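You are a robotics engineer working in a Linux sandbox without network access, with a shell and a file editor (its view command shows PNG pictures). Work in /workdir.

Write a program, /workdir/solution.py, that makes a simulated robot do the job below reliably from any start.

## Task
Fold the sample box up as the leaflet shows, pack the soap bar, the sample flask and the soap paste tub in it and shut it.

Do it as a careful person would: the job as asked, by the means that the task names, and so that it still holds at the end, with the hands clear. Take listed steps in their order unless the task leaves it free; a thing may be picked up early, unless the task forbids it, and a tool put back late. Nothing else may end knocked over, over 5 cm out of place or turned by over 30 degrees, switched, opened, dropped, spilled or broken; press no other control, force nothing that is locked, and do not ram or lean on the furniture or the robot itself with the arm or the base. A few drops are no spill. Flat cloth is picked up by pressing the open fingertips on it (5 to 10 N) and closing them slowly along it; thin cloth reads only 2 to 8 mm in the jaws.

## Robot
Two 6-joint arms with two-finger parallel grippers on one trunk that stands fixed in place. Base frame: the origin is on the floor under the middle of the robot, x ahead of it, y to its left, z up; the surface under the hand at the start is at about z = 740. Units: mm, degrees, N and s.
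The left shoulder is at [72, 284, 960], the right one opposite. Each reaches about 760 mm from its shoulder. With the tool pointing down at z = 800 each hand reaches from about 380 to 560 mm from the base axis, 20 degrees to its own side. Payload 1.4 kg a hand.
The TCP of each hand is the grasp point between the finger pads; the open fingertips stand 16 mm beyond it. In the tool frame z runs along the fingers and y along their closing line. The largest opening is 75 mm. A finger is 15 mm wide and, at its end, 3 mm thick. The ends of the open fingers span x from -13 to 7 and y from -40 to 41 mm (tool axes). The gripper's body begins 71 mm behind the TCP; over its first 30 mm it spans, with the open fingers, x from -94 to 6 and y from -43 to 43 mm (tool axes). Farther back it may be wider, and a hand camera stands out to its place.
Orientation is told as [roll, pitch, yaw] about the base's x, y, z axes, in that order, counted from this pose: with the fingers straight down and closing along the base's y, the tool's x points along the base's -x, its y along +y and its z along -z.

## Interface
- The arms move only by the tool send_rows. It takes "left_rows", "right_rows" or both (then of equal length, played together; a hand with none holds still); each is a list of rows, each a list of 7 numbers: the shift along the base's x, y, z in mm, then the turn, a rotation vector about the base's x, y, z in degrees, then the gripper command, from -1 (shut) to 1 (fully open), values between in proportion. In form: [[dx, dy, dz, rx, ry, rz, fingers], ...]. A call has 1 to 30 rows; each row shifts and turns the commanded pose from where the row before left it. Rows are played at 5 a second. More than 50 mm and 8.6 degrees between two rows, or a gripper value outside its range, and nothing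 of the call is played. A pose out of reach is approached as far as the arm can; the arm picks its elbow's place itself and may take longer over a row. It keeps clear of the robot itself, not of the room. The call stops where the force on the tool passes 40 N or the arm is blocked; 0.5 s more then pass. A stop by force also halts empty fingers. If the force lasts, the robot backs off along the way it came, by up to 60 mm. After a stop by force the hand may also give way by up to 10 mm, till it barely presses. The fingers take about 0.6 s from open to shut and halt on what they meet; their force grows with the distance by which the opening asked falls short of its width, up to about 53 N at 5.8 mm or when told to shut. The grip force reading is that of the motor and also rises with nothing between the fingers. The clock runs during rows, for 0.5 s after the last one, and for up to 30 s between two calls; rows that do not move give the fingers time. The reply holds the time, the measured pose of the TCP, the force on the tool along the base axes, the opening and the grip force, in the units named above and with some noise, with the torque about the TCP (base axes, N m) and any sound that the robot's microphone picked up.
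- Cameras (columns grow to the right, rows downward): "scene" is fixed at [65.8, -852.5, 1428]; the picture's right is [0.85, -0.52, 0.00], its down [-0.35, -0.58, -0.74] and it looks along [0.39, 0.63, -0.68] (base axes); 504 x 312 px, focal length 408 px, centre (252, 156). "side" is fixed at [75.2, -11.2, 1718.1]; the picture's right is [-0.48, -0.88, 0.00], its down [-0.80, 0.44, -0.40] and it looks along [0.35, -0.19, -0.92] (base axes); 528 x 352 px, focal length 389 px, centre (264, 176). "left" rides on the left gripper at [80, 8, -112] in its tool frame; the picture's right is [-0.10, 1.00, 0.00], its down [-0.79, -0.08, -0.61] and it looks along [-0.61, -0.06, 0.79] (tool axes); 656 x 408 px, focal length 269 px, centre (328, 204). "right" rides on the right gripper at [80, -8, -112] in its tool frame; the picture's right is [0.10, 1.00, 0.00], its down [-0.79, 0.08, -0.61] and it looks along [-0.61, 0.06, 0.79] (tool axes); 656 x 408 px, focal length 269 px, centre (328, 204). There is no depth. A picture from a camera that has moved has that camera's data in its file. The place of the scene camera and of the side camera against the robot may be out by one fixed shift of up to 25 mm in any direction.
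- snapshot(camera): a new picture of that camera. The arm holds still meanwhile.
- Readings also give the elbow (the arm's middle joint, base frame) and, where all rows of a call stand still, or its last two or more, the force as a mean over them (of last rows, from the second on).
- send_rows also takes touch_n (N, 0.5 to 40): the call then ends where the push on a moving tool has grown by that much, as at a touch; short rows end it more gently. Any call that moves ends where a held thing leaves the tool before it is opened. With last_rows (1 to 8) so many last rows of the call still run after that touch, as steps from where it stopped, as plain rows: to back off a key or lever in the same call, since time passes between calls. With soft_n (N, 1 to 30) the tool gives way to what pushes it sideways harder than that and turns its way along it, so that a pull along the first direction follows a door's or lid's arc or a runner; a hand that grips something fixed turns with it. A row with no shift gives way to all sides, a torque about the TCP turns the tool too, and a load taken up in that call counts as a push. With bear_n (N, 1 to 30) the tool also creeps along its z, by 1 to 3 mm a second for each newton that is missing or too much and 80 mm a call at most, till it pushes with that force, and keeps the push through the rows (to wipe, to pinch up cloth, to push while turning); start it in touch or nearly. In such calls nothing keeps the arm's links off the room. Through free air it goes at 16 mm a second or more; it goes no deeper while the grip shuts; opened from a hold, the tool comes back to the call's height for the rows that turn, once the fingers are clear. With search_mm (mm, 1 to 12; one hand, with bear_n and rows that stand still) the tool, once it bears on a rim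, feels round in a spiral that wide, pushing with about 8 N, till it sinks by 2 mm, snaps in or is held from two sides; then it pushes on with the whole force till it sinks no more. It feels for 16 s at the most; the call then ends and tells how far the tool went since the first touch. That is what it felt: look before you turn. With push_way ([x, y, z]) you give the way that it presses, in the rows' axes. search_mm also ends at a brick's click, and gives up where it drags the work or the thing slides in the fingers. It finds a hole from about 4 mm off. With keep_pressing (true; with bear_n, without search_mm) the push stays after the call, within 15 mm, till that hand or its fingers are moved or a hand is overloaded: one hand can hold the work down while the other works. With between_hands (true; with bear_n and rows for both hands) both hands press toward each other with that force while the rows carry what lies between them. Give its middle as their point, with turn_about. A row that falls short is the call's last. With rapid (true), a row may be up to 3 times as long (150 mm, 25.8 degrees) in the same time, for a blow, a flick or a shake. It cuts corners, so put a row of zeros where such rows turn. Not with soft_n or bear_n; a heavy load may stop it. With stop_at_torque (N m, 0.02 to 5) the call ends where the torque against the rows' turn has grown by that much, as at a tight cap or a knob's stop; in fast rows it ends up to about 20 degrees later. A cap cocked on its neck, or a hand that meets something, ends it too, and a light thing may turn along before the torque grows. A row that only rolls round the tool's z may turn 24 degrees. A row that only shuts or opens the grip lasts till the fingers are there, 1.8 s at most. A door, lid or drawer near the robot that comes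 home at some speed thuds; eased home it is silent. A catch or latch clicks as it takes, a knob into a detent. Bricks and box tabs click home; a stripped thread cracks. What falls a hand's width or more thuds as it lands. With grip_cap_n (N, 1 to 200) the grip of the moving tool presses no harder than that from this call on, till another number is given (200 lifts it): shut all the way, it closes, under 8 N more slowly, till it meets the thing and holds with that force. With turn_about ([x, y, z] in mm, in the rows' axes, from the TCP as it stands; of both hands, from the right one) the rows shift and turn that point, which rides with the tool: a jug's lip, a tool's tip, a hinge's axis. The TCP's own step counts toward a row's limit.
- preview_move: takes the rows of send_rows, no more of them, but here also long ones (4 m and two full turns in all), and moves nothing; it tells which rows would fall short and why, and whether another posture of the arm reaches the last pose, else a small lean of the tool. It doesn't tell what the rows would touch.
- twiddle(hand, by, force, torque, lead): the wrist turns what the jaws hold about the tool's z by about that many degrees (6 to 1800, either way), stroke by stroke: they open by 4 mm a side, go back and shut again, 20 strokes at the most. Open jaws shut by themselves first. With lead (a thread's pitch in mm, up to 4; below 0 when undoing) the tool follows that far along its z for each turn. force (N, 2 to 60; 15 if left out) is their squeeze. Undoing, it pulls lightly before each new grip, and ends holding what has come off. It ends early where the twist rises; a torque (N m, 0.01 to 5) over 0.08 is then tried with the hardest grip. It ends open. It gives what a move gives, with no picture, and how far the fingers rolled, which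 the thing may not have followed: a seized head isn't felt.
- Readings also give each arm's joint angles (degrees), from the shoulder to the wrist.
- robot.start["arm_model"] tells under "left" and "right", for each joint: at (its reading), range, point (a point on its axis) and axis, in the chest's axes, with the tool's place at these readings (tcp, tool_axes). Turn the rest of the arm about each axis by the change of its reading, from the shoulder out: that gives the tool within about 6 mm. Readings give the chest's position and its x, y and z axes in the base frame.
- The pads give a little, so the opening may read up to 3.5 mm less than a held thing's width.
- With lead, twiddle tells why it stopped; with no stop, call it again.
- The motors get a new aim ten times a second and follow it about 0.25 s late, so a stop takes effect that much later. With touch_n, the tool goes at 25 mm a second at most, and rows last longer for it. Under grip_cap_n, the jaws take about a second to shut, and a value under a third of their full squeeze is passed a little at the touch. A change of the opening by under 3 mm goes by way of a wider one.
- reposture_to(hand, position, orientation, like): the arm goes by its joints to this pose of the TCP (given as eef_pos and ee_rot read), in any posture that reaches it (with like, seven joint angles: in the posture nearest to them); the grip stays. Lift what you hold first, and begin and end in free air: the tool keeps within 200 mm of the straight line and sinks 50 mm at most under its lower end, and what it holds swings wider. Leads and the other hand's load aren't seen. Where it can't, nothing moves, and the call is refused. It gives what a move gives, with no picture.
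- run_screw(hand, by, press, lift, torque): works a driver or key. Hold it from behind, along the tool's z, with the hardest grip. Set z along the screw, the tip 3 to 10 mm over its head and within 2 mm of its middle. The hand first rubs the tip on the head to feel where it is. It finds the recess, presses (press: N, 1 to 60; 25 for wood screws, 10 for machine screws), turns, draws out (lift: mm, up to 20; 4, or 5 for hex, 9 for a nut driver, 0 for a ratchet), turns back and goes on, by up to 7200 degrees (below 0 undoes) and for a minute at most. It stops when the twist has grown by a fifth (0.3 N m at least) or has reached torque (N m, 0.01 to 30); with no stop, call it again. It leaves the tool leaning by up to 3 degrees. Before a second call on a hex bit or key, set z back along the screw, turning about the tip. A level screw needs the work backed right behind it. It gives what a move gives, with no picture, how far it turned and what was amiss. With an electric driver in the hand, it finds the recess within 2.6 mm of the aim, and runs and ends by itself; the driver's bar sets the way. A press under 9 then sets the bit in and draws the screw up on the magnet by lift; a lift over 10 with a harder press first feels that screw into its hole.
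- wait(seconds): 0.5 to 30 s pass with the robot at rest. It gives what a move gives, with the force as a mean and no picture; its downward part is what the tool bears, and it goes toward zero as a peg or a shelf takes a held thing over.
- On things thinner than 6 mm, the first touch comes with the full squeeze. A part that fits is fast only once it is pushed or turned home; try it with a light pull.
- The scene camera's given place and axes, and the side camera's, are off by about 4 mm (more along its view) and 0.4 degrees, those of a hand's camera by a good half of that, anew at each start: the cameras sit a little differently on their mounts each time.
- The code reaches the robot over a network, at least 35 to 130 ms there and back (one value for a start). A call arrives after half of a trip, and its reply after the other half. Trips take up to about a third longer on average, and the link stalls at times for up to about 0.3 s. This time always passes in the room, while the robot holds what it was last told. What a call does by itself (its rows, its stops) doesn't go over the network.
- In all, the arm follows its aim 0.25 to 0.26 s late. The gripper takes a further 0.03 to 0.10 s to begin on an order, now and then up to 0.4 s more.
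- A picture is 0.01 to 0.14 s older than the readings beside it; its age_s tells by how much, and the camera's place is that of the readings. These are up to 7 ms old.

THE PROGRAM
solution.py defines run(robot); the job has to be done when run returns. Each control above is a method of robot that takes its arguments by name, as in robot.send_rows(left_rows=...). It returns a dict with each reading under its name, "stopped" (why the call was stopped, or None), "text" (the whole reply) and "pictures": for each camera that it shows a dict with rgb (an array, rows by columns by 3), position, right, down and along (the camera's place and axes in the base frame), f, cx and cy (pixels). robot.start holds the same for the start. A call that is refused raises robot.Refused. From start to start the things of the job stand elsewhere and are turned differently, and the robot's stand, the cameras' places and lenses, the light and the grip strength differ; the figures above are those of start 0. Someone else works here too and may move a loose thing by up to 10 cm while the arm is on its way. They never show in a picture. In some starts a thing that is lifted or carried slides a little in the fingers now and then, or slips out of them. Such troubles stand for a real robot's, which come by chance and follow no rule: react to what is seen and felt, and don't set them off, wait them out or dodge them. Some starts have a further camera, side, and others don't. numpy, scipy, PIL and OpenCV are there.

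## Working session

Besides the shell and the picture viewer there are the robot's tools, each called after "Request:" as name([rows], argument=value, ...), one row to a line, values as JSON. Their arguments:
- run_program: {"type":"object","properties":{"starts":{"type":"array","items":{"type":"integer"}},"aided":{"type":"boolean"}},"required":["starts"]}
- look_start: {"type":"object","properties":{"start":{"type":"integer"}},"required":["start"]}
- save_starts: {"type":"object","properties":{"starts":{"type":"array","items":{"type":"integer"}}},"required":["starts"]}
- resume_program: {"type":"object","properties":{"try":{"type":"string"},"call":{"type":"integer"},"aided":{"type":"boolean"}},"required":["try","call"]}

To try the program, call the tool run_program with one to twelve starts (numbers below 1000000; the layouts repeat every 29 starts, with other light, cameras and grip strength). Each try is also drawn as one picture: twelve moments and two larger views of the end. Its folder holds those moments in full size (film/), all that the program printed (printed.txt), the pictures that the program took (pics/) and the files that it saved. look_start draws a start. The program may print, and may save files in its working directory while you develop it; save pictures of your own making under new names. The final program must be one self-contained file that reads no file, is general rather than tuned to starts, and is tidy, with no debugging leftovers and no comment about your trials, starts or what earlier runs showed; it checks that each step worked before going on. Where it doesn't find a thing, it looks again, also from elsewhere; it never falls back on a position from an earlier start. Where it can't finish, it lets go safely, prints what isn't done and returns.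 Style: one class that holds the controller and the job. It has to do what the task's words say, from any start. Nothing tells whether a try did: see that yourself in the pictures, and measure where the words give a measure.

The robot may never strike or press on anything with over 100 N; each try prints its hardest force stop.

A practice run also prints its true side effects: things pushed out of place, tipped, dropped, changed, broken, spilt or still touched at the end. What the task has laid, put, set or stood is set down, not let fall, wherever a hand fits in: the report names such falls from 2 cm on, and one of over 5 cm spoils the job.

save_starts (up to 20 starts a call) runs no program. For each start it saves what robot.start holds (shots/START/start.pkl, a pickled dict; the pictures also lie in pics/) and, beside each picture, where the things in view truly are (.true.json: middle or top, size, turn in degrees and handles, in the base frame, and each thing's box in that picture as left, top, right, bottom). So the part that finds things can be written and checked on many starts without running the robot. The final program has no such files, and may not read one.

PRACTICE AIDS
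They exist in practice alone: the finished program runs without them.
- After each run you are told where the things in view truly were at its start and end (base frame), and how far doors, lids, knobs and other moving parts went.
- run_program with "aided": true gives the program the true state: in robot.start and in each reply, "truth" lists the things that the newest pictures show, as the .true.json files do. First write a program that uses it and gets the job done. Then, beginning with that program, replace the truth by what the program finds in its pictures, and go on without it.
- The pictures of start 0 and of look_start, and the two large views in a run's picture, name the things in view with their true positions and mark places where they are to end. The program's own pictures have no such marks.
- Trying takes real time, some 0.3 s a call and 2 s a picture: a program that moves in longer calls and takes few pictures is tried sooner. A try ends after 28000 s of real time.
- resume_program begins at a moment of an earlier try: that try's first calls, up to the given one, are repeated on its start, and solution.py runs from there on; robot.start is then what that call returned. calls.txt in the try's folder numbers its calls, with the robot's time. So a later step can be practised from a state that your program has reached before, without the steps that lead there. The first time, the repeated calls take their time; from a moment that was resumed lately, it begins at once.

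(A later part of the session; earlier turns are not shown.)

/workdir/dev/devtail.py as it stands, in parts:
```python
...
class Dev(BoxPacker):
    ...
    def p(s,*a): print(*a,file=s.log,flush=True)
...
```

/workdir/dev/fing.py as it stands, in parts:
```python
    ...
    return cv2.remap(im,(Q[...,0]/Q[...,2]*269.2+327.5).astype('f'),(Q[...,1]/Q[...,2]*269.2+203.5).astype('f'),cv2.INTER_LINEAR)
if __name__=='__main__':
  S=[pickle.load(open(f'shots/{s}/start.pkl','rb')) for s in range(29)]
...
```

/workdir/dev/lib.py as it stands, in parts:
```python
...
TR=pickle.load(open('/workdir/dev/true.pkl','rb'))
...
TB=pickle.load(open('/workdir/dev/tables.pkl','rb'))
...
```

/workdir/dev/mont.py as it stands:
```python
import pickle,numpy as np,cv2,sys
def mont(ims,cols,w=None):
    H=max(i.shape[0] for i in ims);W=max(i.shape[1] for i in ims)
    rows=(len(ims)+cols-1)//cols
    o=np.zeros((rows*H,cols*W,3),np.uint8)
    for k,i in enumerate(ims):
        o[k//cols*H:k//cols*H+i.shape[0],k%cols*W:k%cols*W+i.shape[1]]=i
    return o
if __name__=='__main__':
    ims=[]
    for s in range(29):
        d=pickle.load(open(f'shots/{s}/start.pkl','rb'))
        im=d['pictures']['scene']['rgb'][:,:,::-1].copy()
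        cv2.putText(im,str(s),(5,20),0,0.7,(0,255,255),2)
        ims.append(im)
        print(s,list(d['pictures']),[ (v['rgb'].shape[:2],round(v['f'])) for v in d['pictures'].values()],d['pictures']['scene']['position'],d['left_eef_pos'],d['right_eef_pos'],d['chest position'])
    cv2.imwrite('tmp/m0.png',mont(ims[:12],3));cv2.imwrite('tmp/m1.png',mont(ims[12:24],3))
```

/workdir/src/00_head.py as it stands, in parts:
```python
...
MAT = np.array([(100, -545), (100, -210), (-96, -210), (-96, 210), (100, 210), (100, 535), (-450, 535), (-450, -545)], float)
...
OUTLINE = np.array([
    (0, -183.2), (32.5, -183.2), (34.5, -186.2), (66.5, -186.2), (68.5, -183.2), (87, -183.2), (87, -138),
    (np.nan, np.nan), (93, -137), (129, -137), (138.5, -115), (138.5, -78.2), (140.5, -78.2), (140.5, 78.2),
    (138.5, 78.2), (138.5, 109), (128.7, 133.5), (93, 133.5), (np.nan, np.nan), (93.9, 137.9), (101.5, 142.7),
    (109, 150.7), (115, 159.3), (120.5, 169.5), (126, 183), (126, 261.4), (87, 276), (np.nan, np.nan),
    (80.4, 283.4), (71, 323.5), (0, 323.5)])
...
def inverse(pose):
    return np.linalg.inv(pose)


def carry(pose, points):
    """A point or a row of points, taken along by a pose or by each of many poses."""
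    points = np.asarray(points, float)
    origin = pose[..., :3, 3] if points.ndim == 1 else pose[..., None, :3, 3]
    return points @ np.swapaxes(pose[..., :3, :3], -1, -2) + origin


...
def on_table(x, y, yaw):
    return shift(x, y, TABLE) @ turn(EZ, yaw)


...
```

```bash
cd /workdir && cat dev/devtail.py dev/f3.py dev/build.py dev/l
```

```text
import pickle, time, os, sys
DRY=globals().get('DRY')
np.set_printoptions(precision=1, suppress=True, linewidth=200)
SH={'inner wall':'iw','wall top':'wt','front wall':'fw','back wall':'bw','lid':'lid','lid flap':'flap','left side':'Ls','right side':'Rs','left front ear':'Lfe','right front ear':'Rfe','left back ear':'Lbe','right back ear':'Rbe','left lid wing':'Lw','right lid wing':'Rw'}
class Link:
    def __init__(s, robot, owner): s.r=robot; s.o=owner; s.start=robot.start; s.Refused=robot.Refused
    def __getattr__(s, name):
        def call(**k):
            s.o.calls+=1
            r=getattr(s.r,name)(**k)
            if 'truth' in r:
                s.o.seen=r['truth']
                for t in r['truth']: s.o.T[t['name'].replace('sample box ','')]=t
            return r
        return call
class Dev(BoxPacker):
    def __init__(s, robot, state=None):
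        s.calls=0; s.T={}; s.seen=robot.start.get('truth',[])
        for t in s.seen: s.T[t['name'].replace('sample box ','')]=t
        if state: s.__dict__.update(pickle.loads(state)); s.robot=Link(robot,s)
        else: super().__init__(Link(robot,s))
        s.log=open('log.txt','w')
    def p(s,*a): print(*a,file=s.log,flush=True)
    def mark(s,name):
        pickle.dump({k:v for k,v in s.__dict__.items() if k not in('robot','log','fit')},open(f'state_{name}.pkl','wb'))
        s.p('MARK',name,'call',s.calls)
    def truth(s):
        o=[]
        for t in s.seen:
            n=t['name'].replace('sample box ','')
            if n in SH and (abs(t['now'])>0.5 or (SH[n]+'=')[:3] in getattr(s,'told',{})): o.append('%s=%.0f'%(SH[n],t['now']+1e-3))
            if t['name']=='sample box': o.append('box(%d %d %d y%d t%d)'%(*t['centre'],t['yaw'],t['tilt']))
        new=[x for x in sorted(o) if s.__dict__.setdefault('told',{}).get(x[:3])!=x];s.told.update({x[:3]:x for x in new})
        return ' '.join(new)
    def true_place(s):
        b=s.T['sample box'];return np.array([*b['centre'][:2],b['yaw']])
    def play(s,tracks,**k):
        for h,t in tracks.items():
            m=min(leeway(q) for q,*_ in t)
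            if m<2: s.p('!! leeway',h,round(m),min((q for q,*_ in t),key=leeway))
            assert m>-5
        q0={h:s.read_joints(h) for h in tracks}
        try: return super().play(tracks,**k)
        finally:
            with open('moves.pk','ab') as f:
                for h in tracks: a=s.arms[h];pickle.dump((h,sys._getframe(1).f_code.co_name,q0[h],s.read_joints(h),joints_for(h,a.sent@shift(0,0,TIP)),a.way,a.push,a.aim-s.true_joints(h),len(tracks[h])),f)
            r=s.reading;B=inverse(s.box) if s.box is not None else np.eye(4)
            extra=[l for l in r['text'].split('\n') if not l.startswith(('left_','right_','chest','clock','left joints','right joints')) and 'mean' not in l and 'stops so far' not in l]
            s.p(s.calls,r['clock'],*['%s aim%s e%s F%s w%.1f g%.0f'%(h[0].upper(),(B@s.aim(h))[:3,3].round().astype(int),gap(B@s.aim(h),B@s.tip(h))[:3],(B[:3,:3]@r[h+'_ft_force']).round().astype(int),r[h+'_width'],r[h+'_gripper_force']) for h in tracks],r['stopped'] or '',*extra,s.truth())
    def look(s,camera):
        v=super().look(camera)
        pickle.dump(dict({k:x for k,x in v.items() if k!='image'},T=s.T,seen=s.seen,box=s.box,arms=s.arms,reading={k:x for k,x in s.reading.items() if k!='pictures'}),open('v%03d_%s.pkl'%(s.calls,camera),'wb'))
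        s.p(s.calls,'look',camera,s.truth())
        return v
    def find_mount(s,*a):
        if not DRY: super().find_mount(*a)
    def fit_blank(s,view,guess,reach):
        if DRY: return guess,0,0
        t=time.process_time();o=super().fit_blank(view,guess,reach);s.p('  fit_blank seen',o[2],gap(guess,o[0]),'%.1fs'%(time.process_time()-t));return o
    def calibrate(s):
        super().calibrate();s.p('  calib',s.places[s.place],'rms %.2f'%s.fit.fun.std(),*[s.arms[h].error[:6] for h in HANDS])
def tool(p,yaw,pitch=0,roll=0): return frame(turn(EZ,yaw)@turn(EY,pitch)@turn(EX,roll)@DOWN,p)
HOME={'left':tool([290,330,960],0),'right':tool([290,-380,960],0)}
def calib(c):
    c.places=[c.true_place()];c.place=0;c.box=on_table(*c.places[0])
    [c.travel(h,REST) for h in HANDS]
    for h in HANDS:
        first=True
        for (u,v,z),dy,pi,ro in (((0,40,170),0,10,0),((0,40,120),50,5,0),((0,40,120),-50,5,0),((30,-60,70),0,-10,20),((20,100,90),0,-10,-20)):
            p=carry(c.box,(u,v,z));az=np.degrees(np.arctan2(p[1]-300*SIGN[h],p[0]-60))
            while leeway(joints_for(h,tool(p,az+dy,pi,ro)))<8 and pi>-40: pi-=5
            c.travel(h,c.joints(h,tool(p,az+dy,pi,ro)))
            view=c.look(h)
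            if first: c.find_mount(h,[view,c.robot.start['pictures'][h]]);c.p('mount',c.arms[h].mount[:3,3])
            c.sight_blank(h,view,54 if first else 18);first=False
        c.travel(h,REST)
    c.mark('cal')

def ori(z,x):
    z=unit(z);x=unit(np.array(x,float)-z*(z@x));return np.c_[x,np.cross(z,x),z]
def lean(az,tilt): return turn(EZ,az)[:3,:3]@np.array([np.sin(np.radians(tilt)),0,-np.cos(np.radians(tilt))])
def azv(az): return turn(EZ,az)[:3,0]
def ang(c,n): return c.T[{v:k for k,v in SH.items()}[n]]['now']
def retruth(c):
    if not hasattr(c,'off'): c.off=c.box@inverse(on_table(*c.true_place()))
    c.box=c.off@on_table(*c.true_place())

def trueroom(c):
    for n in ('soap bar','sample flask','soap paste tub'):
        if n in c.T:
            t=c.T[n];c.items[n]=SimpleNamespace(pose=getattr(c,'off',np.eye(4))@shift(*t['centre'])@turn(EZ,t['yaw']),size=np.array(t['size']))
def show(c,w):
    for x in (w,getattr(w,'hold',None)):
        if x: R=(x.base@x.grip);c.p('  way',x.hand,'cost %.2f'%x.cost,'base',x.base[:3,3],'z',R[:3,2],'x',R[:3,0])
def setroom(c,tb):
    P=c.table=on_table(*tb)
    c.room=furniture(P,10)
def trueangles(c):
    for n in PANELS:
        if n in c.T: c.angles[n]=c.T[n]['now']
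def upd(c,cam='scene'):
    if cam: c.look(cam)
    retruth(c);trueroom(c)
    if not DRY: trueangles(c)
def run(robot):
    c=Dev(robot,STATE)
    for n,tilt in (('left side',30),('right side',45)):
        for i in range(3):
            w=c.plan(c.lift_stroke(n,tilt),c.box);show(c,w)
            ok=c.lift(n,w,tilt);upd(c,w.hand)
            if ok: break
        c.travel(w.hand,REST)
        w=c.plan(c.sweep_stroke(n,140),c.box,c.flat_spots(n));show(c,w)
        c.hold_down(w.hold);c.sweep(n,w,140,10);upd(c,w.hand);c.travel(w.hand,REST);c.let_up(w.hold);upd(c)
        if DRY: c.angles[n]=85
    c.mark('sides')
    for n,a in (('left front ear',140),('right front ear',150),('left back ear',160),('right back ear',150)):
        w=c.plan(c.ear_stroke(n),c.box,c.flat_spots(n));show(c,w)
        c.hold_down(w.hold);c.fold_ear(n,w,a,5);upd(c,w.hand);c.travel(w.hand,REST);c.let_up(w.hold);upd(c)
    c.mark('ears')
import sys,glob,base64,zlib,pickle
src=''.join(open(f).read() for f in sorted(glob.glob('/workdir/src/[0-8]*.py')))
if len(sys.argv)>1:
    src+=open('/workdir/dev/devtail.py').read()
    st=None
    if len(sys.argv)>2:
        d=pickle.load(open(f'/workdir/runs/{sys.argv[2]}/state_{sys.argv[3]}.pkl','rb'));d['reading'].pop('pictures',None)
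        print('resume call',d['calls']);st=base64.b64encode(zlib.compress(pickle.dumps(d)))
    src+='\nimport base64,zlib\nSTATE=%s\n'%('zlib.decompress(base64.b64decode(%r))'%st if st else None)
    src+=open(f'/workdir/dev/{sys.argv[1]}.py').read()
else: src+=open('/workdir/src/90_run.py').read()
open('/workdir/solution.py','w').write(src)
compile(src,'solution.py','exec')
#!/bin/bash
d=$(ls -dt /workdir/runs/* | head -1); [ -n "$2" ] && d=$(ls -d /workdir/runs/$2*); echo $d; awk -v m="$1" 'm==""||f{print} $0~"MARK "m" "{f=1}' $d/log.txt | sed "s/  */ /g;s/\[ /[/g;s/ \]/]/g" | cut -c1-170
```

```bash
cd /workdir && cat src/03_vision.py src/20_calib.py; cat dev/dry.py dev/lib.py dev/v.py dev/z.py
```

```text
def greenness(image):
    shade = np.log(image + 4)
    return shade[..., 1] - (shade[..., 0] + shade[..., 2]) / 2


def is_mat(image):
    red, green, blue = np.moveaxis(image, -1, 0)
    return (greenness(image) > 0.115) & (green > 1.04 * red) & (green > blue) & (green > 35)


def is_card(image):
    return (np.abs(greenness(image)) < 0.08) & (image.min(-1) > 95) & (image.max(-1) < 1.5 * image.min(-1))


def plan_view(views, test):
    """Map of the table's plane, in cells round the robot, of how often the views pass a colour test there."""
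    cells = np.moveaxis(np.mgrid[-MAP:MAP + 1, -MAP:MAP + 1], 0, -1) * CELL
    points = np.dstack([cells, np.full(cells.shape[:2], TABLE)])
    return np.sum([sample(test(cv2.GaussianBlur(view["image"], (0, 0), 1)).astype(np.float32),
                          project(view, view["pose"], points), 0) for view in views], 0)


def stencil(corners, yaw):
    """Signed distance (mm, above zero inside) from a turned polygon, in the cells of a plan view."""
    reach = int(np.linalg.norm(corners, axis=1).max() / CELL) + 8
    mask = np.zeros((2 * reach + 1,) * 2, np.uint8)
    spots = (corners @ turn(EZ, yaw)[:2, :2].T / CELL + reach)[:, ::-1]
    cv2.fillPoly(mask, [np.int32(spots * 16)], 1, shift=4)
    return (cv2.distanceTransform(mask, cv2.DIST_L2, 3) - cv2.distanceTransform(1 - mask, cv2.DIST_L2, 3)) * CELL


def best_place(score, yaws):
    """The place (x, y, yaw) where a score map, made for each yaw, is highest."""
    peaks = [(cv2.minMaxLoc(score(yaw)), yaw) for yaw in yaws]
    (_, _, _, (column, line)), yaw = max(peaks, key=lambda peak: peak[0][1])
    return np.array([(line - MAP) * CELL, (column - MAP) * CELL, yaw], float)


def correlate(plan, kernel):
    return cv2.filter2D(plan.astype(np.float32), -1, kernel.astype(np.float32), borderType=cv2.BORDER_CONSTANT)


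def find_table(views):
    """Place of the mat, given as that of the leaflet which stands on it."""
    mat = np.minimum(plan_view(views, is_mat), 1)

    def score(yaw):
        depth = stencil(MAT, yaw)
        return correlate(mat, (depth > 0) * (1 + np.clip(1.2 - depth / 30, 0, 1)))

    return best_place(score, best_place(score, range(-120, 121, 4))[2] + np.arange(-3, 3.1))


def find_blank(views, table):
    """Rough place of the flat blank."""
    mat, card = plan_view(views, is_mat), plan_view(views, is_card)
    half = OUTLINE[~np.isnan(OUTLINE[:, 0])]
    x, y = grid(*[np.arange(-MAP, MAP + 1) * CELL] * 2)
    free = block_distance(np.c_[x, y, x * 0 + TABLE], (table, (-460, -400, -1), (-180, 400, 1))).reshape(mat.shape) < 0

    def score(yaw):
        depth = stencil(np.r_[half, half[::-1] * (-1, 1)], yaw)
        rim = np.clip(1.2 - np.abs(depth) / 30, 0, 1)
        return free * (correlate(mat, np.where(depth > 0, -1, rim)) + correlate(card, np.where(depth > 0, 0.1 + rim, -rim) / 2))

    return best_place(score, best_place(score, range(-180, 180, 6))[2] + np.arange(-4, 4.1))


    # ---- the cameras

    def look(self, camera):
        """A new picture, with the camera's pose as well as it is known."""
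        view = dict(self.robot.snapshot(camera=camera)["pictures"][camera])
        if camera in HANDS:
            view["pose"] = self.tip(camera) @ self.arms[camera].mount
        else:
            view["pose"] = frame(np.c_[view["right"], view["down"], view["along"]], view["position"])
        image = view["rgb"].astype(np.float32)
        if camera not in self.whites and self.box is not None:
            x, y = grid(range(-80, 81, 10), range(-120, 121, 10))
            colours = sample(image, project(view, view["pose"], carry(self.box, np.c_[x, y, 0 * x])), 0)
            self.whites[camera] = np.median(colours[colours[:, 0] >= np.percentile(colours[:, 0], 70)], 0)
        white = self.whites.get(camera, np.median(image[image.min(2) >= np.percentile(image.min(2), 80)], 0))
        view["image"] = image * (170 / np.maximum(white, 60))
        return view

    def find_mount(self, hand, views):
        """Finds how a camera sits on its hand from the silhouettes of the open fingers."""
        shade = np.log(np.max([view["rgb"].max(2) for view in views], 0).astype(np.float32) + 5)
        ends = [(a * (1, side, 1), b * (1, side, 1), side) for side in (1, -1) for a, b in zip(FINGER, FINGER[1:])]
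        points = np.array([a + (b - a) * t - TIP * EZ for a, b, _ in ends for t in np.linspace(0.2, 0.8, 6)])
        ways = np.repeat([unit(b - a) * side for a, b, side in ends], 6, 0)
        mount = self.arms[hand].mount

        def pixels(step, where=points):
            return project(views[0], nudge(mount, step), where)

        normals = unit(pixels(np.zeros(6), points + ways) - pixels(np.zeros(6)))[:, ::-1] * (-1, 1)
        trials = np.c_[np.mgrid[-8:9, -7:8, -8:9].reshape(3, -1).T, np.zeros((17 * 15 * 17, 3))]
        spots = project(views[0], mount, points - trials[:, None, :3])
        contrast = sample(shade, spots + 2 * normals, 0) - sample(shade, spots - 2 * normals, 0)
        step = trials[np.clip(contrast, -0.4, 0.4).sum(1).argmax()]
        across = np.arange(-3, 3.1, 0.5)
        for _ in range(3):
            values = np.exp(sample(shade, pixels(step)[:, None] + across[:, None] * normals[:, None], 0))
            rise = np.clip(np.diff(values), 1e-3, None) ** 2
            found = pixels(step) + normals * (rise @ (across[1:] - 0.25) / rise.sum(1))[:, None]
            trust = np.clip((values[:, -1] / values[:, 0] - 1.2) * 2, 0, 1)
            step = least_squares(lambda s: np.r_[trust * ((pixels(s) - found) * normals).sum(1), s / (3, 3, 3, .1, .1, .1)],
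                                 step, loss="soft_l1", f_scale=0.5).x
        self.arms[hand].mount = nudge(mount, step)

    @staticmethod
    def card_edges(view):
        """Pixels where pale card borders on the green mat, with normals toward the mat."""
        image = cv2.GaussianBlur(view["image"], (0, 0), 0.7)
        red = image[..., 0]
        slope = np.dstack([cv2.Sobel(red, -1, 1, 0), cv2.Sobel(red, -1, 0, 1)]) / 8
        steep = np.linalg.norm(slope, axis=2)
        rows, columns = np.nonzero(steep > 4)
        pixels, normals = np.c_[columns, rows][:32000].astype(float), -unit(slope[rows, columns])[:32000]
        before, here, after = sample(steep, pixels + np.array([-1, 0, 1])[:, None, None] * normals)
        inner, outer = sample(image, pixels + np.array([-3.5, 4.5])[:, None, None] * normals)
        keep = ((here >= before) & (here > after) & (inner[:, 0] > 1.35 * outer[:, 0]) & (inner.max(1) < 1.3 * inner.min(1))
                & (outer[:, 1] * inner[:, 0] > 1.17 * outer[:, 0] * inner[:, 1])
                & (outer[:, 1] * inner[:, 2] > 1.05 * outer[:, 2] * inner[:, 1]))
        peak = 0.5 * (before - after)[keep] / (before - 2 * here + after)[keep]
        return pixels[keep] + peak[:, None] * normals[keep], normals[keep]

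    def fit_blank(self, view, guess, reach):
        """A camera's pose against the flat blank, searched within a reach (mm) of the guess.

        Gives the pose, its information matrix and the length of the outline that was seen.
        """
        pixels, normals = self.card_edges(view)
        if len(pixels) < 60:
            return guess, np.zeros((6, 6)), 0
        pixels, normals = pixels[::len(pixels) // 900 + 1], normals[::len(pixels) // 900 + 1]
        points, outward = outline_points(1.5)
        tree = cKDTree(np.c_[points[:, :2], 25 * outward[:, :2]])

        def laid(camera):
            spots = unproject(view, camera, pixels, CARD)[:, :2]
            along = unproject(view, camera, pixels + normals[:, ::-1] * (1, -1), CARD)[:, :2] - spots
            return spots, unit(along)[:, ::-1] * (1, -1)

        def refine(camera, gates):
            for gate in gates:
                spots, ways = laid(camera)
                nearest = tree.query(np.c_[spots, 25 * ways])[1]
                close = ((np.linalg.norm(spots - points[nearest, :2], axis=1) < gate)
                         & ((ways * outward[nearest, :2]).sum(1) > 0.9))
                if close.sum() < 30:
                    return camera, np.zeros((6, 6)), 0
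                edge, out = points[nearest[close]], outward[nearest[close]]
                edge[:, 2] -= 0.8 * CARD * (((camera[:3, 3] - edge) * out).sum(1) > 0)
                across = unit(project(view, camera, edge + np.cross(EZ, out)) - project(view, camera, edge))[:, ::-1] * (1, -1)

                def misfit(step):
                    moved = nudge(camera, step)
                    return np.r_[((project(view, moved, edge) - pixels[close]) * across).sum(1),
                                 gap(guess, moved) * gate / (60, 60, 60, 15, 15, 15)]

                result = least_squares(misfit, np.zeros(6), loss="cauchy", f_scale=gate / 3, max_nfev=8)
                camera = nudge(camera, result.x)
            seen = 6 * len(np.unique(nearest[close][np.abs(result.fun[:-6]) < 1] // 4))
            return camera, result.jac[:-6].T @ result.jac[:-6] * 300 / close.sum(), seen

        spots, ways = (part[::4] for part in laid(guess))
        centre = np.r_[np.median(spots, 0), 0]
        offsets = np.mgrid[-reach:reach + 1:6, -reach:reach + 1:6].reshape(2, -1).T
        starts = []
        for yaw in np.arange(-(reach // 18), reach // 18 + 1) * 3:
            spin = shift(*centre) @ turn(EZ, yaw) @ shift(*-centre)
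            trial = spots @ spin[:2, :2].T + spin[:2, 3] + offsets[:, None]
            facing = np.broadcast_to(25 * ways @ spin[:2, :2].T, trial.shape)
            cost = np.minimum(tree.query(np.dstack([trial, facing]), distance_upper_bound=16)[0], 16).mean(1)
            starts.append((cost.min(), shift(*offsets[cost.argmin()], 0) @ spin @ guess))
        starts = [guess] + [pose for _, pose in sorted(starts, key=lambda start: start[0])[:3]]
        return max((refine(pose, (22, 14, 9, 5, 3, 2)) for pose in starts), key=lambda fit: fit[2])

    def sight_blank(self, hand, view, reach):
        """Adds a hand camera's sight of the flat blank to the calibration."""
        arm, q = self.arms[hand], self.read_joints(hand)
        camera, information, seen = self.fit_blank(view, inverse(self.box) @ self.tip(hand) @ arm.mount, reach)
        if seen < 250:
            return False
        spread = np.linalg.inv(information + 1e-6 * np.eye(6)) + np.diag([0.7, 0.7, 0.7, 0.15, 0.15, 0.15]) ** 2
        self.sightings.append(SimpleNamespace(
            hand=hand, q=q, terms=self.error_terms(hand, q, arm.play), camera=camera, place=self.place,
            read=forward(hand, q)[:3, 3],
            weight=np.linalg.cholesky(np.linalg.inv(spread)).T))
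        self.calibrate()
        return True

    def calibrate(self):
        """Fits both arms' errors (joints, then stand) and the blank's places to all sightings."""
        usual = np.r_[np.zeros(6), 0.1, 0.1, 0.5, 0.5, 0.2, 0.13, 0.04, 0.04, 0.12, 0.08, np.zeros(6)]
        scatter = np.r_[0.6, 1.5, 1.5, 3, 2, 2, 0.1, 0.15, 0.3, 0.3, np.full(6, 0.05), 15, 15, 10, 0.5, 0.7, 0.5]
        middle = np.array([350.0, 0, 800])

        def stand(error):
            return nudge(shift(*middle), error[16:]) @ shift(*-middle)

        def misfit(x):
            errors, places = dict(zip(HANDS, x[:44].reshape(2, 22))), x[44:].reshape(-1, 3)
            parts = [(errors[hand] - usual) / scatter for hand in HANDS]
            for s in self.sightings:
                tip = stand(errors[s.hand]) @ forward(s.hand, s.q + s.terms @ errors[s.hand][:16])
                camera = inverse(on_table(*places[s.place])) @ tip @ self.arms[s.hand].mount
                parts += [s.weight @ gap(s.camera, camera), (tip[:3, 3] - s.read) / 15]
            return np.concatenate([*parts, (x[44:] - np.ravel(self.places)) / 100])

        start = np.concatenate([self.arms[hand].error for hand in HANDS] + list(self.places))
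        self.fit = least_squares(misfit, start, loss="soft_l1", f_scale=2, max_nfev=10, x_scale="jac")
        x = self.fit.x
        for hand, error in zip(HANDS, x[:44].reshape(2, 22)):
            arm, before = self.arms[hand], self.true_joints(hand)
            arm.error, arm.stand = error, stand(error)
            arm.aim = arm.aim + self.true_joints(hand) - before
        self.places = list(x[44:].reshape(-1, 3))
        self.box = on_table(*self.places[self.place])

    def survey(self):
        """Finds the table and the blank, and calibrates both arms and the fixed camera on the blank."""
        self.room = furniture(on_table(*find_table([self.look("scene")])), 35)
        for hand in HANDS:
            self.travel(hand, REST, 75)
        scene = self.look("scene")
        self.table = on_table(*find_table([scene]))
        self.room = furniture(self.table, 35)
        rough = find_blank([scene], self.table)
        self.places, self.place, self.box = [rough], 0, on_table(*rough)
        views = []
        for hand in HANDS:
            ways = self.ways_for(hand, view_stroke((0, -10, 0), (220, 280)), self.box)
            ways, used = [way for way in ways if way.cost < ways[0].cost + 1.6], []
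            way = max(ways, key=lambda way: way.grip[2, 3] - 40 * way.cost)
            for _ in range(6):
                self.travel(hand, way.q[0])
                view = self.look(hand)
                if not used:
                    self.find_mount(hand, [view, self.robot.start["pictures"][hand]])
                if self.sight_blank(hand, view, 18 if any(s.hand == hand for s in self.sightings) else 54):
                    views.append(view)
                used.append(way.q[0])
                way = max(ways, key=lambda way: np.linalg.norm((way.q - used) * (1, 1, 1, 1, 1.5, 0.7), axis=1).min())
            self.travel(hand, REST)
        for view, sighting in zip(views, self.sightings):
            view["pose"] = self.box @ sighting.camera
        self.scene_shift = shift(*(self.places[0] - rough)[:2], 0)
        scene["pose"] = self.scene_shift @ scene["pose"]
        self.table = on_table(*find_table(views + [scene]))
        self.room = furniture(self.table, 10)

# kinematic stub: python3 dev/dry.py [start]  (runs solution.py in tmp/dry)
import sys,os,pickle,copy,numpy as np,time,traceback
from scipy.spatial.transform import Rotation as Ro
k=int(sys.argv[1]) if len(sys.argv)>1 else 4
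os.makedirs('/workdir/tmp/dry',exist_ok=True);os.chdir('/workdir/tmp/dry')
G={'DRY':True};exec(compile(open('/workdir/solution.py').read(),'/workdir/solution.py','exec'),G)
class R:
    Refused=RuntimeError
    def __init__(s):
        s.start=pickle.load(open(f'/workdir/shots/{k}/start.pkl','rb'));s.start['truth']=list(pickle.load(open('/workdir/dev/true.pkl','rb'))[k][3].values())
        s.r=dict(s.start,stopped=None,text='')
        if G.get('STATE'):
            st=pickle.loads(G['STATE']);s.r.update(st['reading']);s.r['truth']=list(st['T'].values())
            for h,a in st['arms'].items(): s.r[h+'_eef_pos']=a.sent[:3,3];s.r[h+'_ee_rot']=Ro.from_matrix((a.sent@G['DOWN'])[:3,:3]).as_euler('xyz',degrees=True)
    def send_rows(s,**o):
        for h in('left','right'):
            for r in o.get(h+'_rows',[]):
                s.r[h+'_eef_pos']=np.add(s.r[h+'_eef_pos'],r[:3]);s.r[h+'_width']=(r[6]+1)*37.5
                s.r[h+'_ee_rot']=(Ro.from_rotvec(r[3:6],degrees=True)*Ro.from_euler('xyz',s.r[h+'_ee_rot'],degrees=True)).as_euler('xyz',degrees=True)
        return dict(s.r)
    def snapshot(s,**o): return dict(s.r)
    wait=snapshot
t=time.time()
try: G['run'](R());print('dry ok %.0fs'%(time.time()-t))
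except Exception: print(''.join(traceback.format_exc().splitlines(True)[-9:]));open('/workdir/solution.py','w').write('syntax error')
import sys,pickle,glob,time,os;sys.path.insert(0,'/workdir/dev')
exec(compile(''.join(open(f).read() for f in sorted(glob.glob('/workdir/src/[0-8]*.py'))),'src','exec'))
open('/workdir/src','r') if 0 else None
from mont import mont
np.set_printoptions(precision=1, suppress=True, linewidth=200)
TR=pickle.load(open('/workdir/dev/true.pkl','rb'))
def startviews(k):
    st=pickle.load(open(f'/workdir/shots/{k}/start.pkl','rb'))
    return st,{n:dict(v,image=v['rgb'].astype(np.float32),pose=frame(np.c_[v["right"],v["down"],v["along"]],v["position"])) for n,v in st['pictures'].items()}
exec(open('/workdir/dev/devtail.py').read())
TB=pickle.load(open('/workdir/dev/tables.pkl','rb'))
def offline(k):
    st=pickle.load(open(f'/workdir/shots/{k}/start.pkl','rb'))
    c=BoxPacker(SimpleNamespace(start=st));c.T=dict(TR[k][3]);c.T.pop('box folding leaflet',0);trueroom(c);setroom(c,TB[k]);c.box=on_table(*TR[k][:3])
    for a in c.arms.values(): a.aim=REST
    return c
import sys,glob,pickle,cv2,os;sys.path.insert(0,'/workdir/dev')
from mont import mont
a=sys.argv[1:]
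d=sorted(glob.glob('/workdir/runs/*'),key=os.path.getmtime)[-1] if not a or a[0]=='-' else glob.glob('/workdir/runs/'+a[0]+'*')[0]
fs=sorted(glob.glob(d+'/v*.pkl'))
if len(a)>1: fs=[f for f in fs if any((k in os.path.basename(f)) if not '-' in k else int(k.split('-')[0])<=int(os.path.basename(f)[1:].split('_')[0])<=int(k.split('-')[1]) for k in a[1:])]
ims=[];import numpy;cv2.imwrite('/workdir/tmp/m.png',numpy.zeros((8,8),"uint8"))
for f in fs:
    im=pickle.load(open(f,'rb'))['rgb'][:,:,::-1].copy()
    if 'left' in f[-12:] or 'right' in f[-12:]: im=cv2.resize(im[::-1,::-1],(528,328),interpolation=cv2.INTER_AREA)
    cv2.putText(im,os.path.basename(f)[1:-4],(4,16),0,.55,(0,255,255),1);ims.append(im)
cv2.imwrite('/workdir/tmp/m.png',mont(ims,3 if len(ims)!=4 and len(ims)>2 else 2))
# zoomed crops: z.py run x0 y0 x1 y1 scale ids...   (coords in 180deg-rotated full-size picture)
import sys,glob,pickle,cv2,os;sys.path.insert(0,'/workdir/dev')
from mont import mont
a=sys.argv[1:]
d=sorted(glob.glob('/workdir/runs/*'),key=os.path.getmtime)[-1] if a[0]=='-' else glob.glob('/workdir/runs/'+a[0]+'*')[0]
x0,y0,x1,y1=map(int,a[1:5]);s=float(a[5]);ims=[]
for k in a[6:]:
  for f in glob.glob(d+'/v%03d_*.pkl'%int(k)):
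    im=pickle.load(open(f,'rb'))['rgb'][:,:,::-1]
    if 'left' in f[-12:] or 'right' in f[-12:]: im=im[::-1,::-1]
    im=cv2.resize(im[y0:y1,x0:x1],None,fx=s,fy=s,interpolation=cv2.INTER_CUBIC)
    cv2.putText(im,os.path.basename(f)[1:-4],(4,16),0,.55,(0,255,255),1);ims.append(im)
cv2.imwrite('/workdir/tmp/m.png',mont(ims,min(len(ims),max(1,1500//ims[0].shape[1]))))
```

```bash
cd /workdir && ls runs/032_start18 runs/032_start18/film tmp pics | head -120; python3 - <<'E'
import json
d=json.load(open('/workdir/shots/18/pics/000_scene.true.json'))
for t in (d if isinstance(d,list) else d.get('things',d)): print(t)
E
```

```text
pics:

runs/032_start18:
calls.txt
film
film.png
log.txt
moves.pk
pics
printed.txt
solution.py
state_ears.pkl
state_sides.pkl
v044_left.pkl
v067_right.pkl
v072_scene.pkl
v082_left.pkl
v094_left.pkl
v116_left.pkl
v121_scene.pkl
v134_right.pkl
v139_scene.pkl
v150_left.pkl
v155_scene.pkl
v168_left.pkl
v173_scene.pkl
v187_left.pkl
v192_scene.pkl

runs/032_start18/film:
00_0s.png
01_34s.png
02_62s.png
03_91s.png
04_118s.png
05_155s.png
06_179s.png
07_228s.png
08_282s.png
09_343s.png
10_385s.png
11_428s.png

tmp:
a4.pkl
cal.pkl
dry
m.png
m0.png
m1.png
m2.png
{'name': 'sample box', 'centre': [424.0, 93.0, 741.0], 'size': [183.0, 163.0, 3.0], 'yaw': 34.0, 'tilt': 0, 'foot_top_z': [740.0, 743.0], 'box': [243, 139, 305, 176]}
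{'name': 'soap bar', 'centre': [553.0, -139.0, 751.0], 'size': [78.0, 50.0, 22.0], 'yaw': -49.0, 'tilt': 0, 'foot_top_z': [740.0, 762.0], 'box': [254, 207, 276, 235]}
{'name': 'sample box inside', 'top': [423.0, 94.0, 743.0], 'size': [156.0, 126.0], 'yaw': 34.0}
{'name': 'sample flask', 'centre': [683.0, -185.0, 750.0], 'size': [100.0, 42.0, 21.0], 'yaw': 19.0, 'tilt': 0, 'foot_top_z': [740.0, 761.0], 'box': [276, 245, 318, 268]}
{'name': 'soap paste tub', 'centre': [652.0, -53.0, 750.0], 'size': [55.0, 55.0, 21.0], 'yaw': 60.0, 'tilt': 0, 'foot_top_z': [740.0, 761.0], 'box': [303, 208, 324, 228]}
{'name': 'sample box left back ear', 'centre': [269.0, 117.0, 741.0], 'handles': [[266.0, 139.0, 741.0]], 'moves': 'turns', 'axis': [0.83, 0.55, 0.0], 'pivot': [284.0, 93.0, 741.0], 'now': 0.0, 'shut_open': [90.0, 0.0], 'box': [231, 129, 246, 140]}
{'name': 'sample box back wall', 'centre': [365.0, 181.0, 741.0], 'moves': 'turns', 'axis': [0.83, 0.55, 0.0], 'pivot': [379.0, 161.0, 741.0], 'now': -0.0, 'shut_open': [90.0, 0.0], 'box': [246, 130, 302, 141]}
{'name': 'sample box left side', 'centre': [328.0, 29.0, 741.0], 'moves': 'turns', 'axis': [-0.55, 0.83, 0.0], 'pivot': [348.0, 42.0, 741.0], 'now': 0.0, 'shut_open': [90.0, 0.0], 'box': [226, 139, 246, 174]}
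{'name': 'sample box left lid wing', 'centre': [220.0, 209.0, 741.0], 'handles': [[202.0, 211.0, 741.0]], 'moves': 'turns', 'axis': [-0.55, 0.83, 0.0], 'pivot': [237.0, 217.0, 741.0], 'now': 0.0, 'shut_open': [90.0, 0.0], 'box': [237, 105, 250, 129]}
{'name': 'sample box left front ear', 'centre': [388.0, -61.0, 741.0], 'handles': [[408.0, -74.0, 741.0]], 'moves': 'turns', 'axis': [-0.83, -0.55, 0.0], 'pivot': [371.0, -37.0, 741.0], 'now': -0.0, 'shut_open': [90.0, 0.0], 'box': [226, 173, 242, 188]}
{'name': 'sample box lid', 'centre': [309.0, 265.0, 741.0], 'moves': 'turns', 'axis': [0.83, 0.55, 0.0], 'pivot': [352.0, 202.0, 741.0], 'now': 0.0, 'shut_open': [90.0, 0.0], 'box': [248, 103, 300, 131]}
{'name': 'sample box front wall', 'centre': [483.0, 5.0, 741.0], 'moves': 'turns', 'axis': [-0.83, -0.55, 0.0], 'pivot': [470.0, 25.0, 741.0], 'now': -0.0, 'shut_open': [90.0, 0.0], 'box': [241, 174, 306, 189]}
{'name': 'sample box right back ear', 'centre': [462.0, 245.0, 741.0], 'handles': [[447.0, 260.0, 741.0]], 'moves': 'turns', 'axis': [0.83, 0.55, 0.0], 'pivot': [478.0, 223.0, 741.0], 'now': 0.0, 'shut_open': [90.0, 0.0], 'box': [302, 131, 317, 142]}
{'name': 'sample box right side', 'centre': [521.0, 157.0, 741.0], 'moves': 'turns', 'axis': [0.55, -0.83, 0.0], 'pivot': [500.0, 144.0, 741.0], 'now': 0.0, 'shut_open': [90.0, 0.0], 'box': [302, 141, 321, 176]}
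{'name': 'sample box wall top', 'centre': [499.0, -19.0, 741.0], 'moves': 'turns', 'axis': [-0.83, -0.55, 0.0], 'pivot': [497.0, -16.0, 741.0], 'now': -0.0, 'shut_open': [90.0, 0.0], 'box': [242, 186, 304, 190]}
{'name': 'sample box right lid wing', 'centre': [396.0, 327.0, 741.0], 'handles': [[401.0, 344.0, 741.0]], 'moves': 'turns', 'axis': [0.55, -0.83, 0.0], 'pivot': [382.0, 314.0, 741.0], 'now': 0.0, 'shut_open': [90.0, 0.0], 'box': [299, 106, 312, 131]}
```

View /workdir/runs/032_start18/film.png

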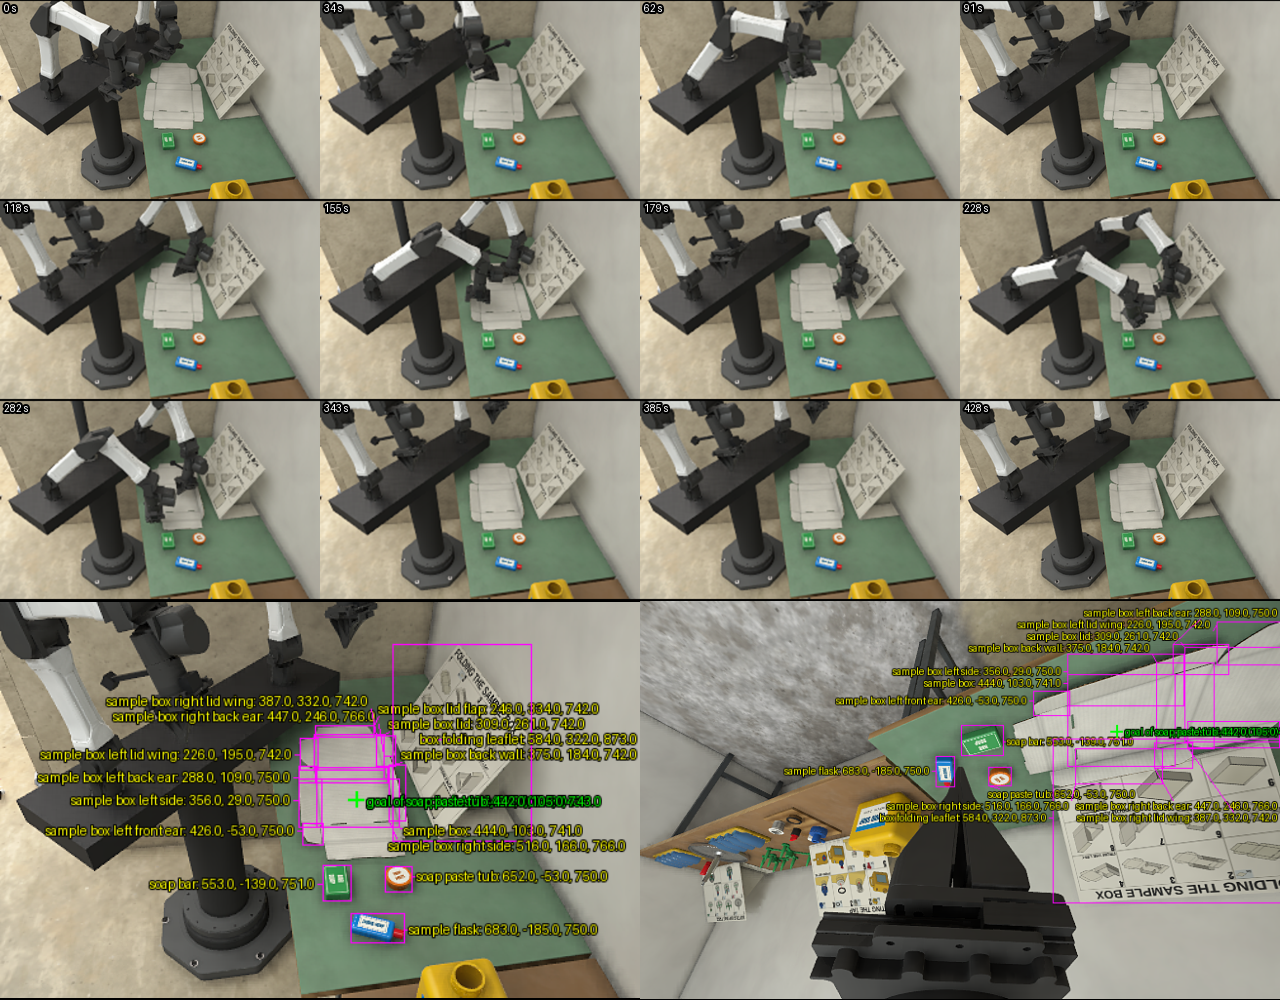

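```bash
cd /workdir && dev/l sides 032 | grep -E "=|way|stop|MARK|miss" | head -60; python3 dev/v.py 032 116 134 150 168 187 192; ls start0/pics
```

```text
 way right cost 1.10 base [0. 0. 0.] z [0.1 0.2 -1.] x [-0. 1. 0.2]
 way left cost 0.96 base [0. 45. 2.8] z [-0.2 -0.3 -0.9] x [-0.5 0.8 -0.2]
127 276.9 L aim[0 45 3] e[1.9 0.3 -3.7] F[0 0 22] w0.0 g43 lid=-0
 miss 26.507637581505534
 miss 0.4208967297157358
 way left cost 3.64 base [0. 0. 0.] z [-0. -0.5 -0.9] x [-0.9 0.4 -0.3]
 way right cost 0.79 base [-45. -45. 2.8] z [0.3 0.2 -0.9] x [-0.5 0.9 0.]
147 324.8 L aim[59 -63 28] e[31.8 -25.1 8.4] F[6 -10 -2] w0.0 g43 Rfe=9 Rs=102 fw=-0 iw=1
 miss 2.604601988117764
149 333.0 L aim[61 -96 70] e[9.3 1.7 -10.5] F[-1 1 -2] w0.0 g43 Rfe=0 Rs=84 fw=0
150 look left Rs=81
151 336.6 L aim[-15 203 308] e[-2.5 1. -3.8] F[0 -2 2] w0.0 g43 Rs=80
 way left cost 0.97 base [0. 0. 0.] z [-0.1 -0.2 -1.] x [-0.9 -0.5 0.2]
 way right cost 0.83 base [-45. -45. 2.8] z [0.2 0.3 -0.9] x [-1. 0. -0.2]
 miss 23.5738473836534
 miss 1.8399469883151198
 way left cost 1.01 base [0. 0. 0.] z [0.2 -0.1 -1.] x [-0.8 0.5 -0.3]
 way right cost 0.87 base [0. -45. 2.8] z [0.3 0.2 -0.9] x [-0.5 0.9 0.]
176 392.3 R aim[0 -45 9] e[0.1 -0.6 -3.2] F[6 0 -2] w0.2 g41 lid=0
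180 400.3 L aim[117 104 28] e[-2.1 2.5 -7.2] F[0 0 1] w0.0 g42 Rbe=1
181 404.4 L aim[59 63 28] e[20.2 42.4 -6.4] F[3 11 5] w0.0 g43 Rbe=15 Rfe=-0 Rs=113 box(444 104 743 y40 t1) bw=-5 fw=1 lid=4
 miss 104.38134741975838
182 405.8 L aim[69 51 28] e[17.5 38.7 -3.9] F[1 8 4] w0.0 g43 Rbe=14 Rs=111 box(444 103 743 y40 t1) bw=-4 lid=3
 miss 85.64629882494962
183 407.2 L aim[83 43 28] e[7.7 34.6 -4.] F[-2 8 5] w0.0 g43 Rbe=13 Rs=108 box(444 103 742 y40 t1) bw=-3
 miss 51.45855086415099
184 408.6 L aim[98 43 28] e[1.3 11.7 -5.6] F[-3 4 2] w0.0 g43 Rbe=2 Rs=98 box(444 103 741 y40 t0) bw=0
 miss -19.394577606208372
186 418.0 L aim[61 96 70] e[-0.1 1.4 -8.3] F[-1 -1 -2] w0.0 g43 Rbe=1 Rs=80 lid=0
189 422.6 R aim[1 -44 3] e[-2. 0.6 -2.5] F[-8 0 4] w0.2 g42 Rbe=2
MARK ears call 192
000_left.json
000_left.png
000_right.json
000_right.png
000_scene.json
000_scene.png
000_side.json
000_side.png
```

View /workdir/tmp/m.png

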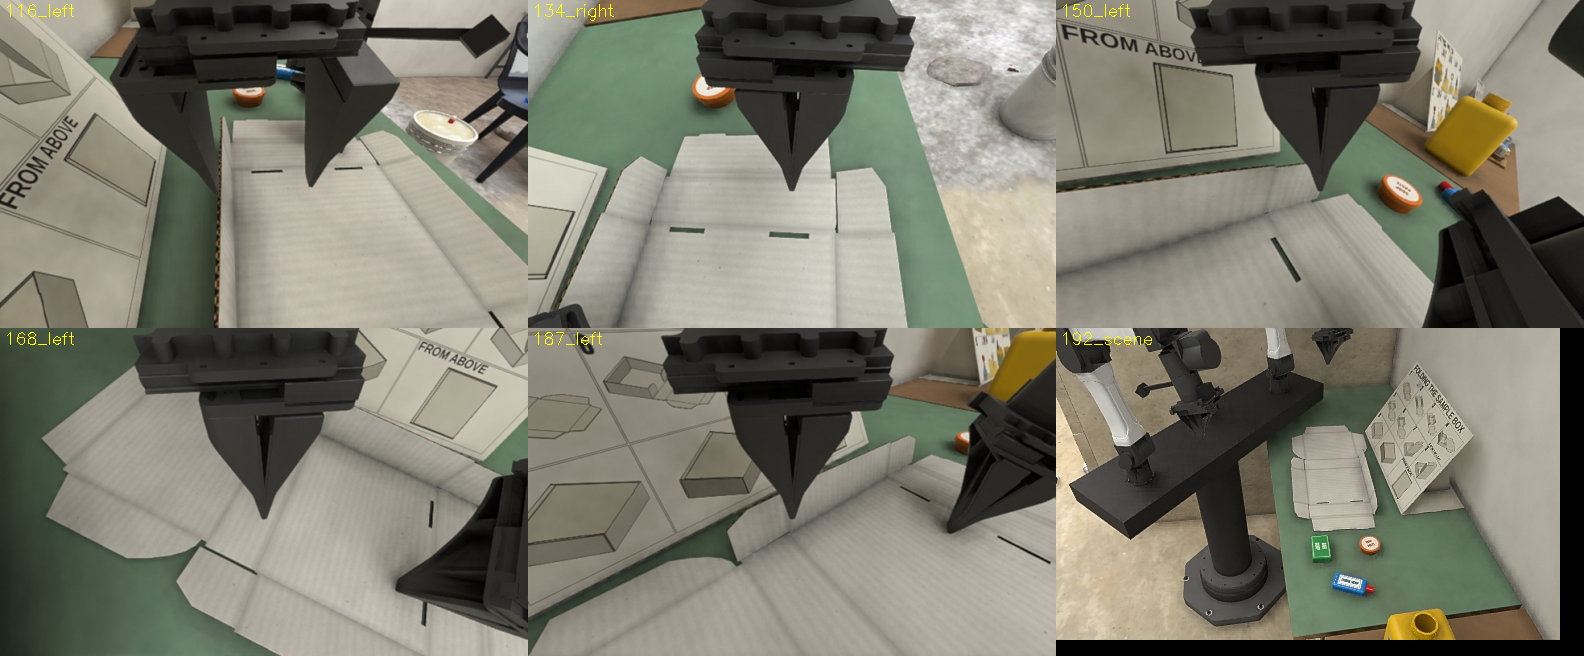

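```bash
cd /workdir && cat > dev/lay.py <<'E'
exec(open('/workdir/dev/lib.py').read())
def draw(k,box=None,extra=()):
    im=np.full((330,300,3),255,np.uint8)
    T=on_table(*TB[k]);I=inverse(T)
    def px(p): p=carry(I,np.atleast_2d(p));return np.int32(np.c_[(p[:,0]+950)/3.6,(580-p[:,1])/3.6])
    def z(a): return np.c_[a,np.zeros(len(a))]
    cv2.fillPoly(im,[px(carry(T,z(MAT)))],(170,220,170))
    half=OUTLINE[~np.isnan(OUTLINE[:,0])];B=on_table(*(TR[k][:3] if box is None else box))
    cv2.fillPoly(im,[px(carry(B,z(np.r_[half,half[::-1]*(-1,1)])))],(215,215,215))
    cv2.polylines(im,[px(carry(B,z(np.array([(91,81),(-91,81),(-91,-81),(91,-81)]))))],1,(0,0,0))
    cv2.polylines(im,[px(z(np.array([(-40,440),(160,440),(160,-440),(-40,-440)])))],1,(60,60,60))
    for s,col in((1,(255,0,0)),(-1,(0,0,255))):
        cc=tuple(map(int,px([60,300*s,0])[0]));cv2.circle(im,cc,4,col,-1);cv2.circle(im,cc,int(490/3.6),col,1)
    for n in('soap bar','sample flask','soap paste tub'):
        if n in TR[k][3]: cv2.circle(im,tuple(map(int,px(TR[k][3][n]['centre'])[0])),8,(0,140,255),-1)
    cv2.putText(im,'%d %d'%(k,TB[k][2]),(4,16),0,.55,(0,0,0),1)
    return im
if __name__=='__main__':
    ks=sorted(range(29),key=lambda k:TB[k][2])
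    cv2.imwrite('/workdir/tmp/m.png',cv2.resize(mont([draw(k) for k in ks],8),None,fx=.8,fy=.8,interpolation=cv2.INTER_AREA))
E
python3 dev/lay.py
```

```text
(no output)
```

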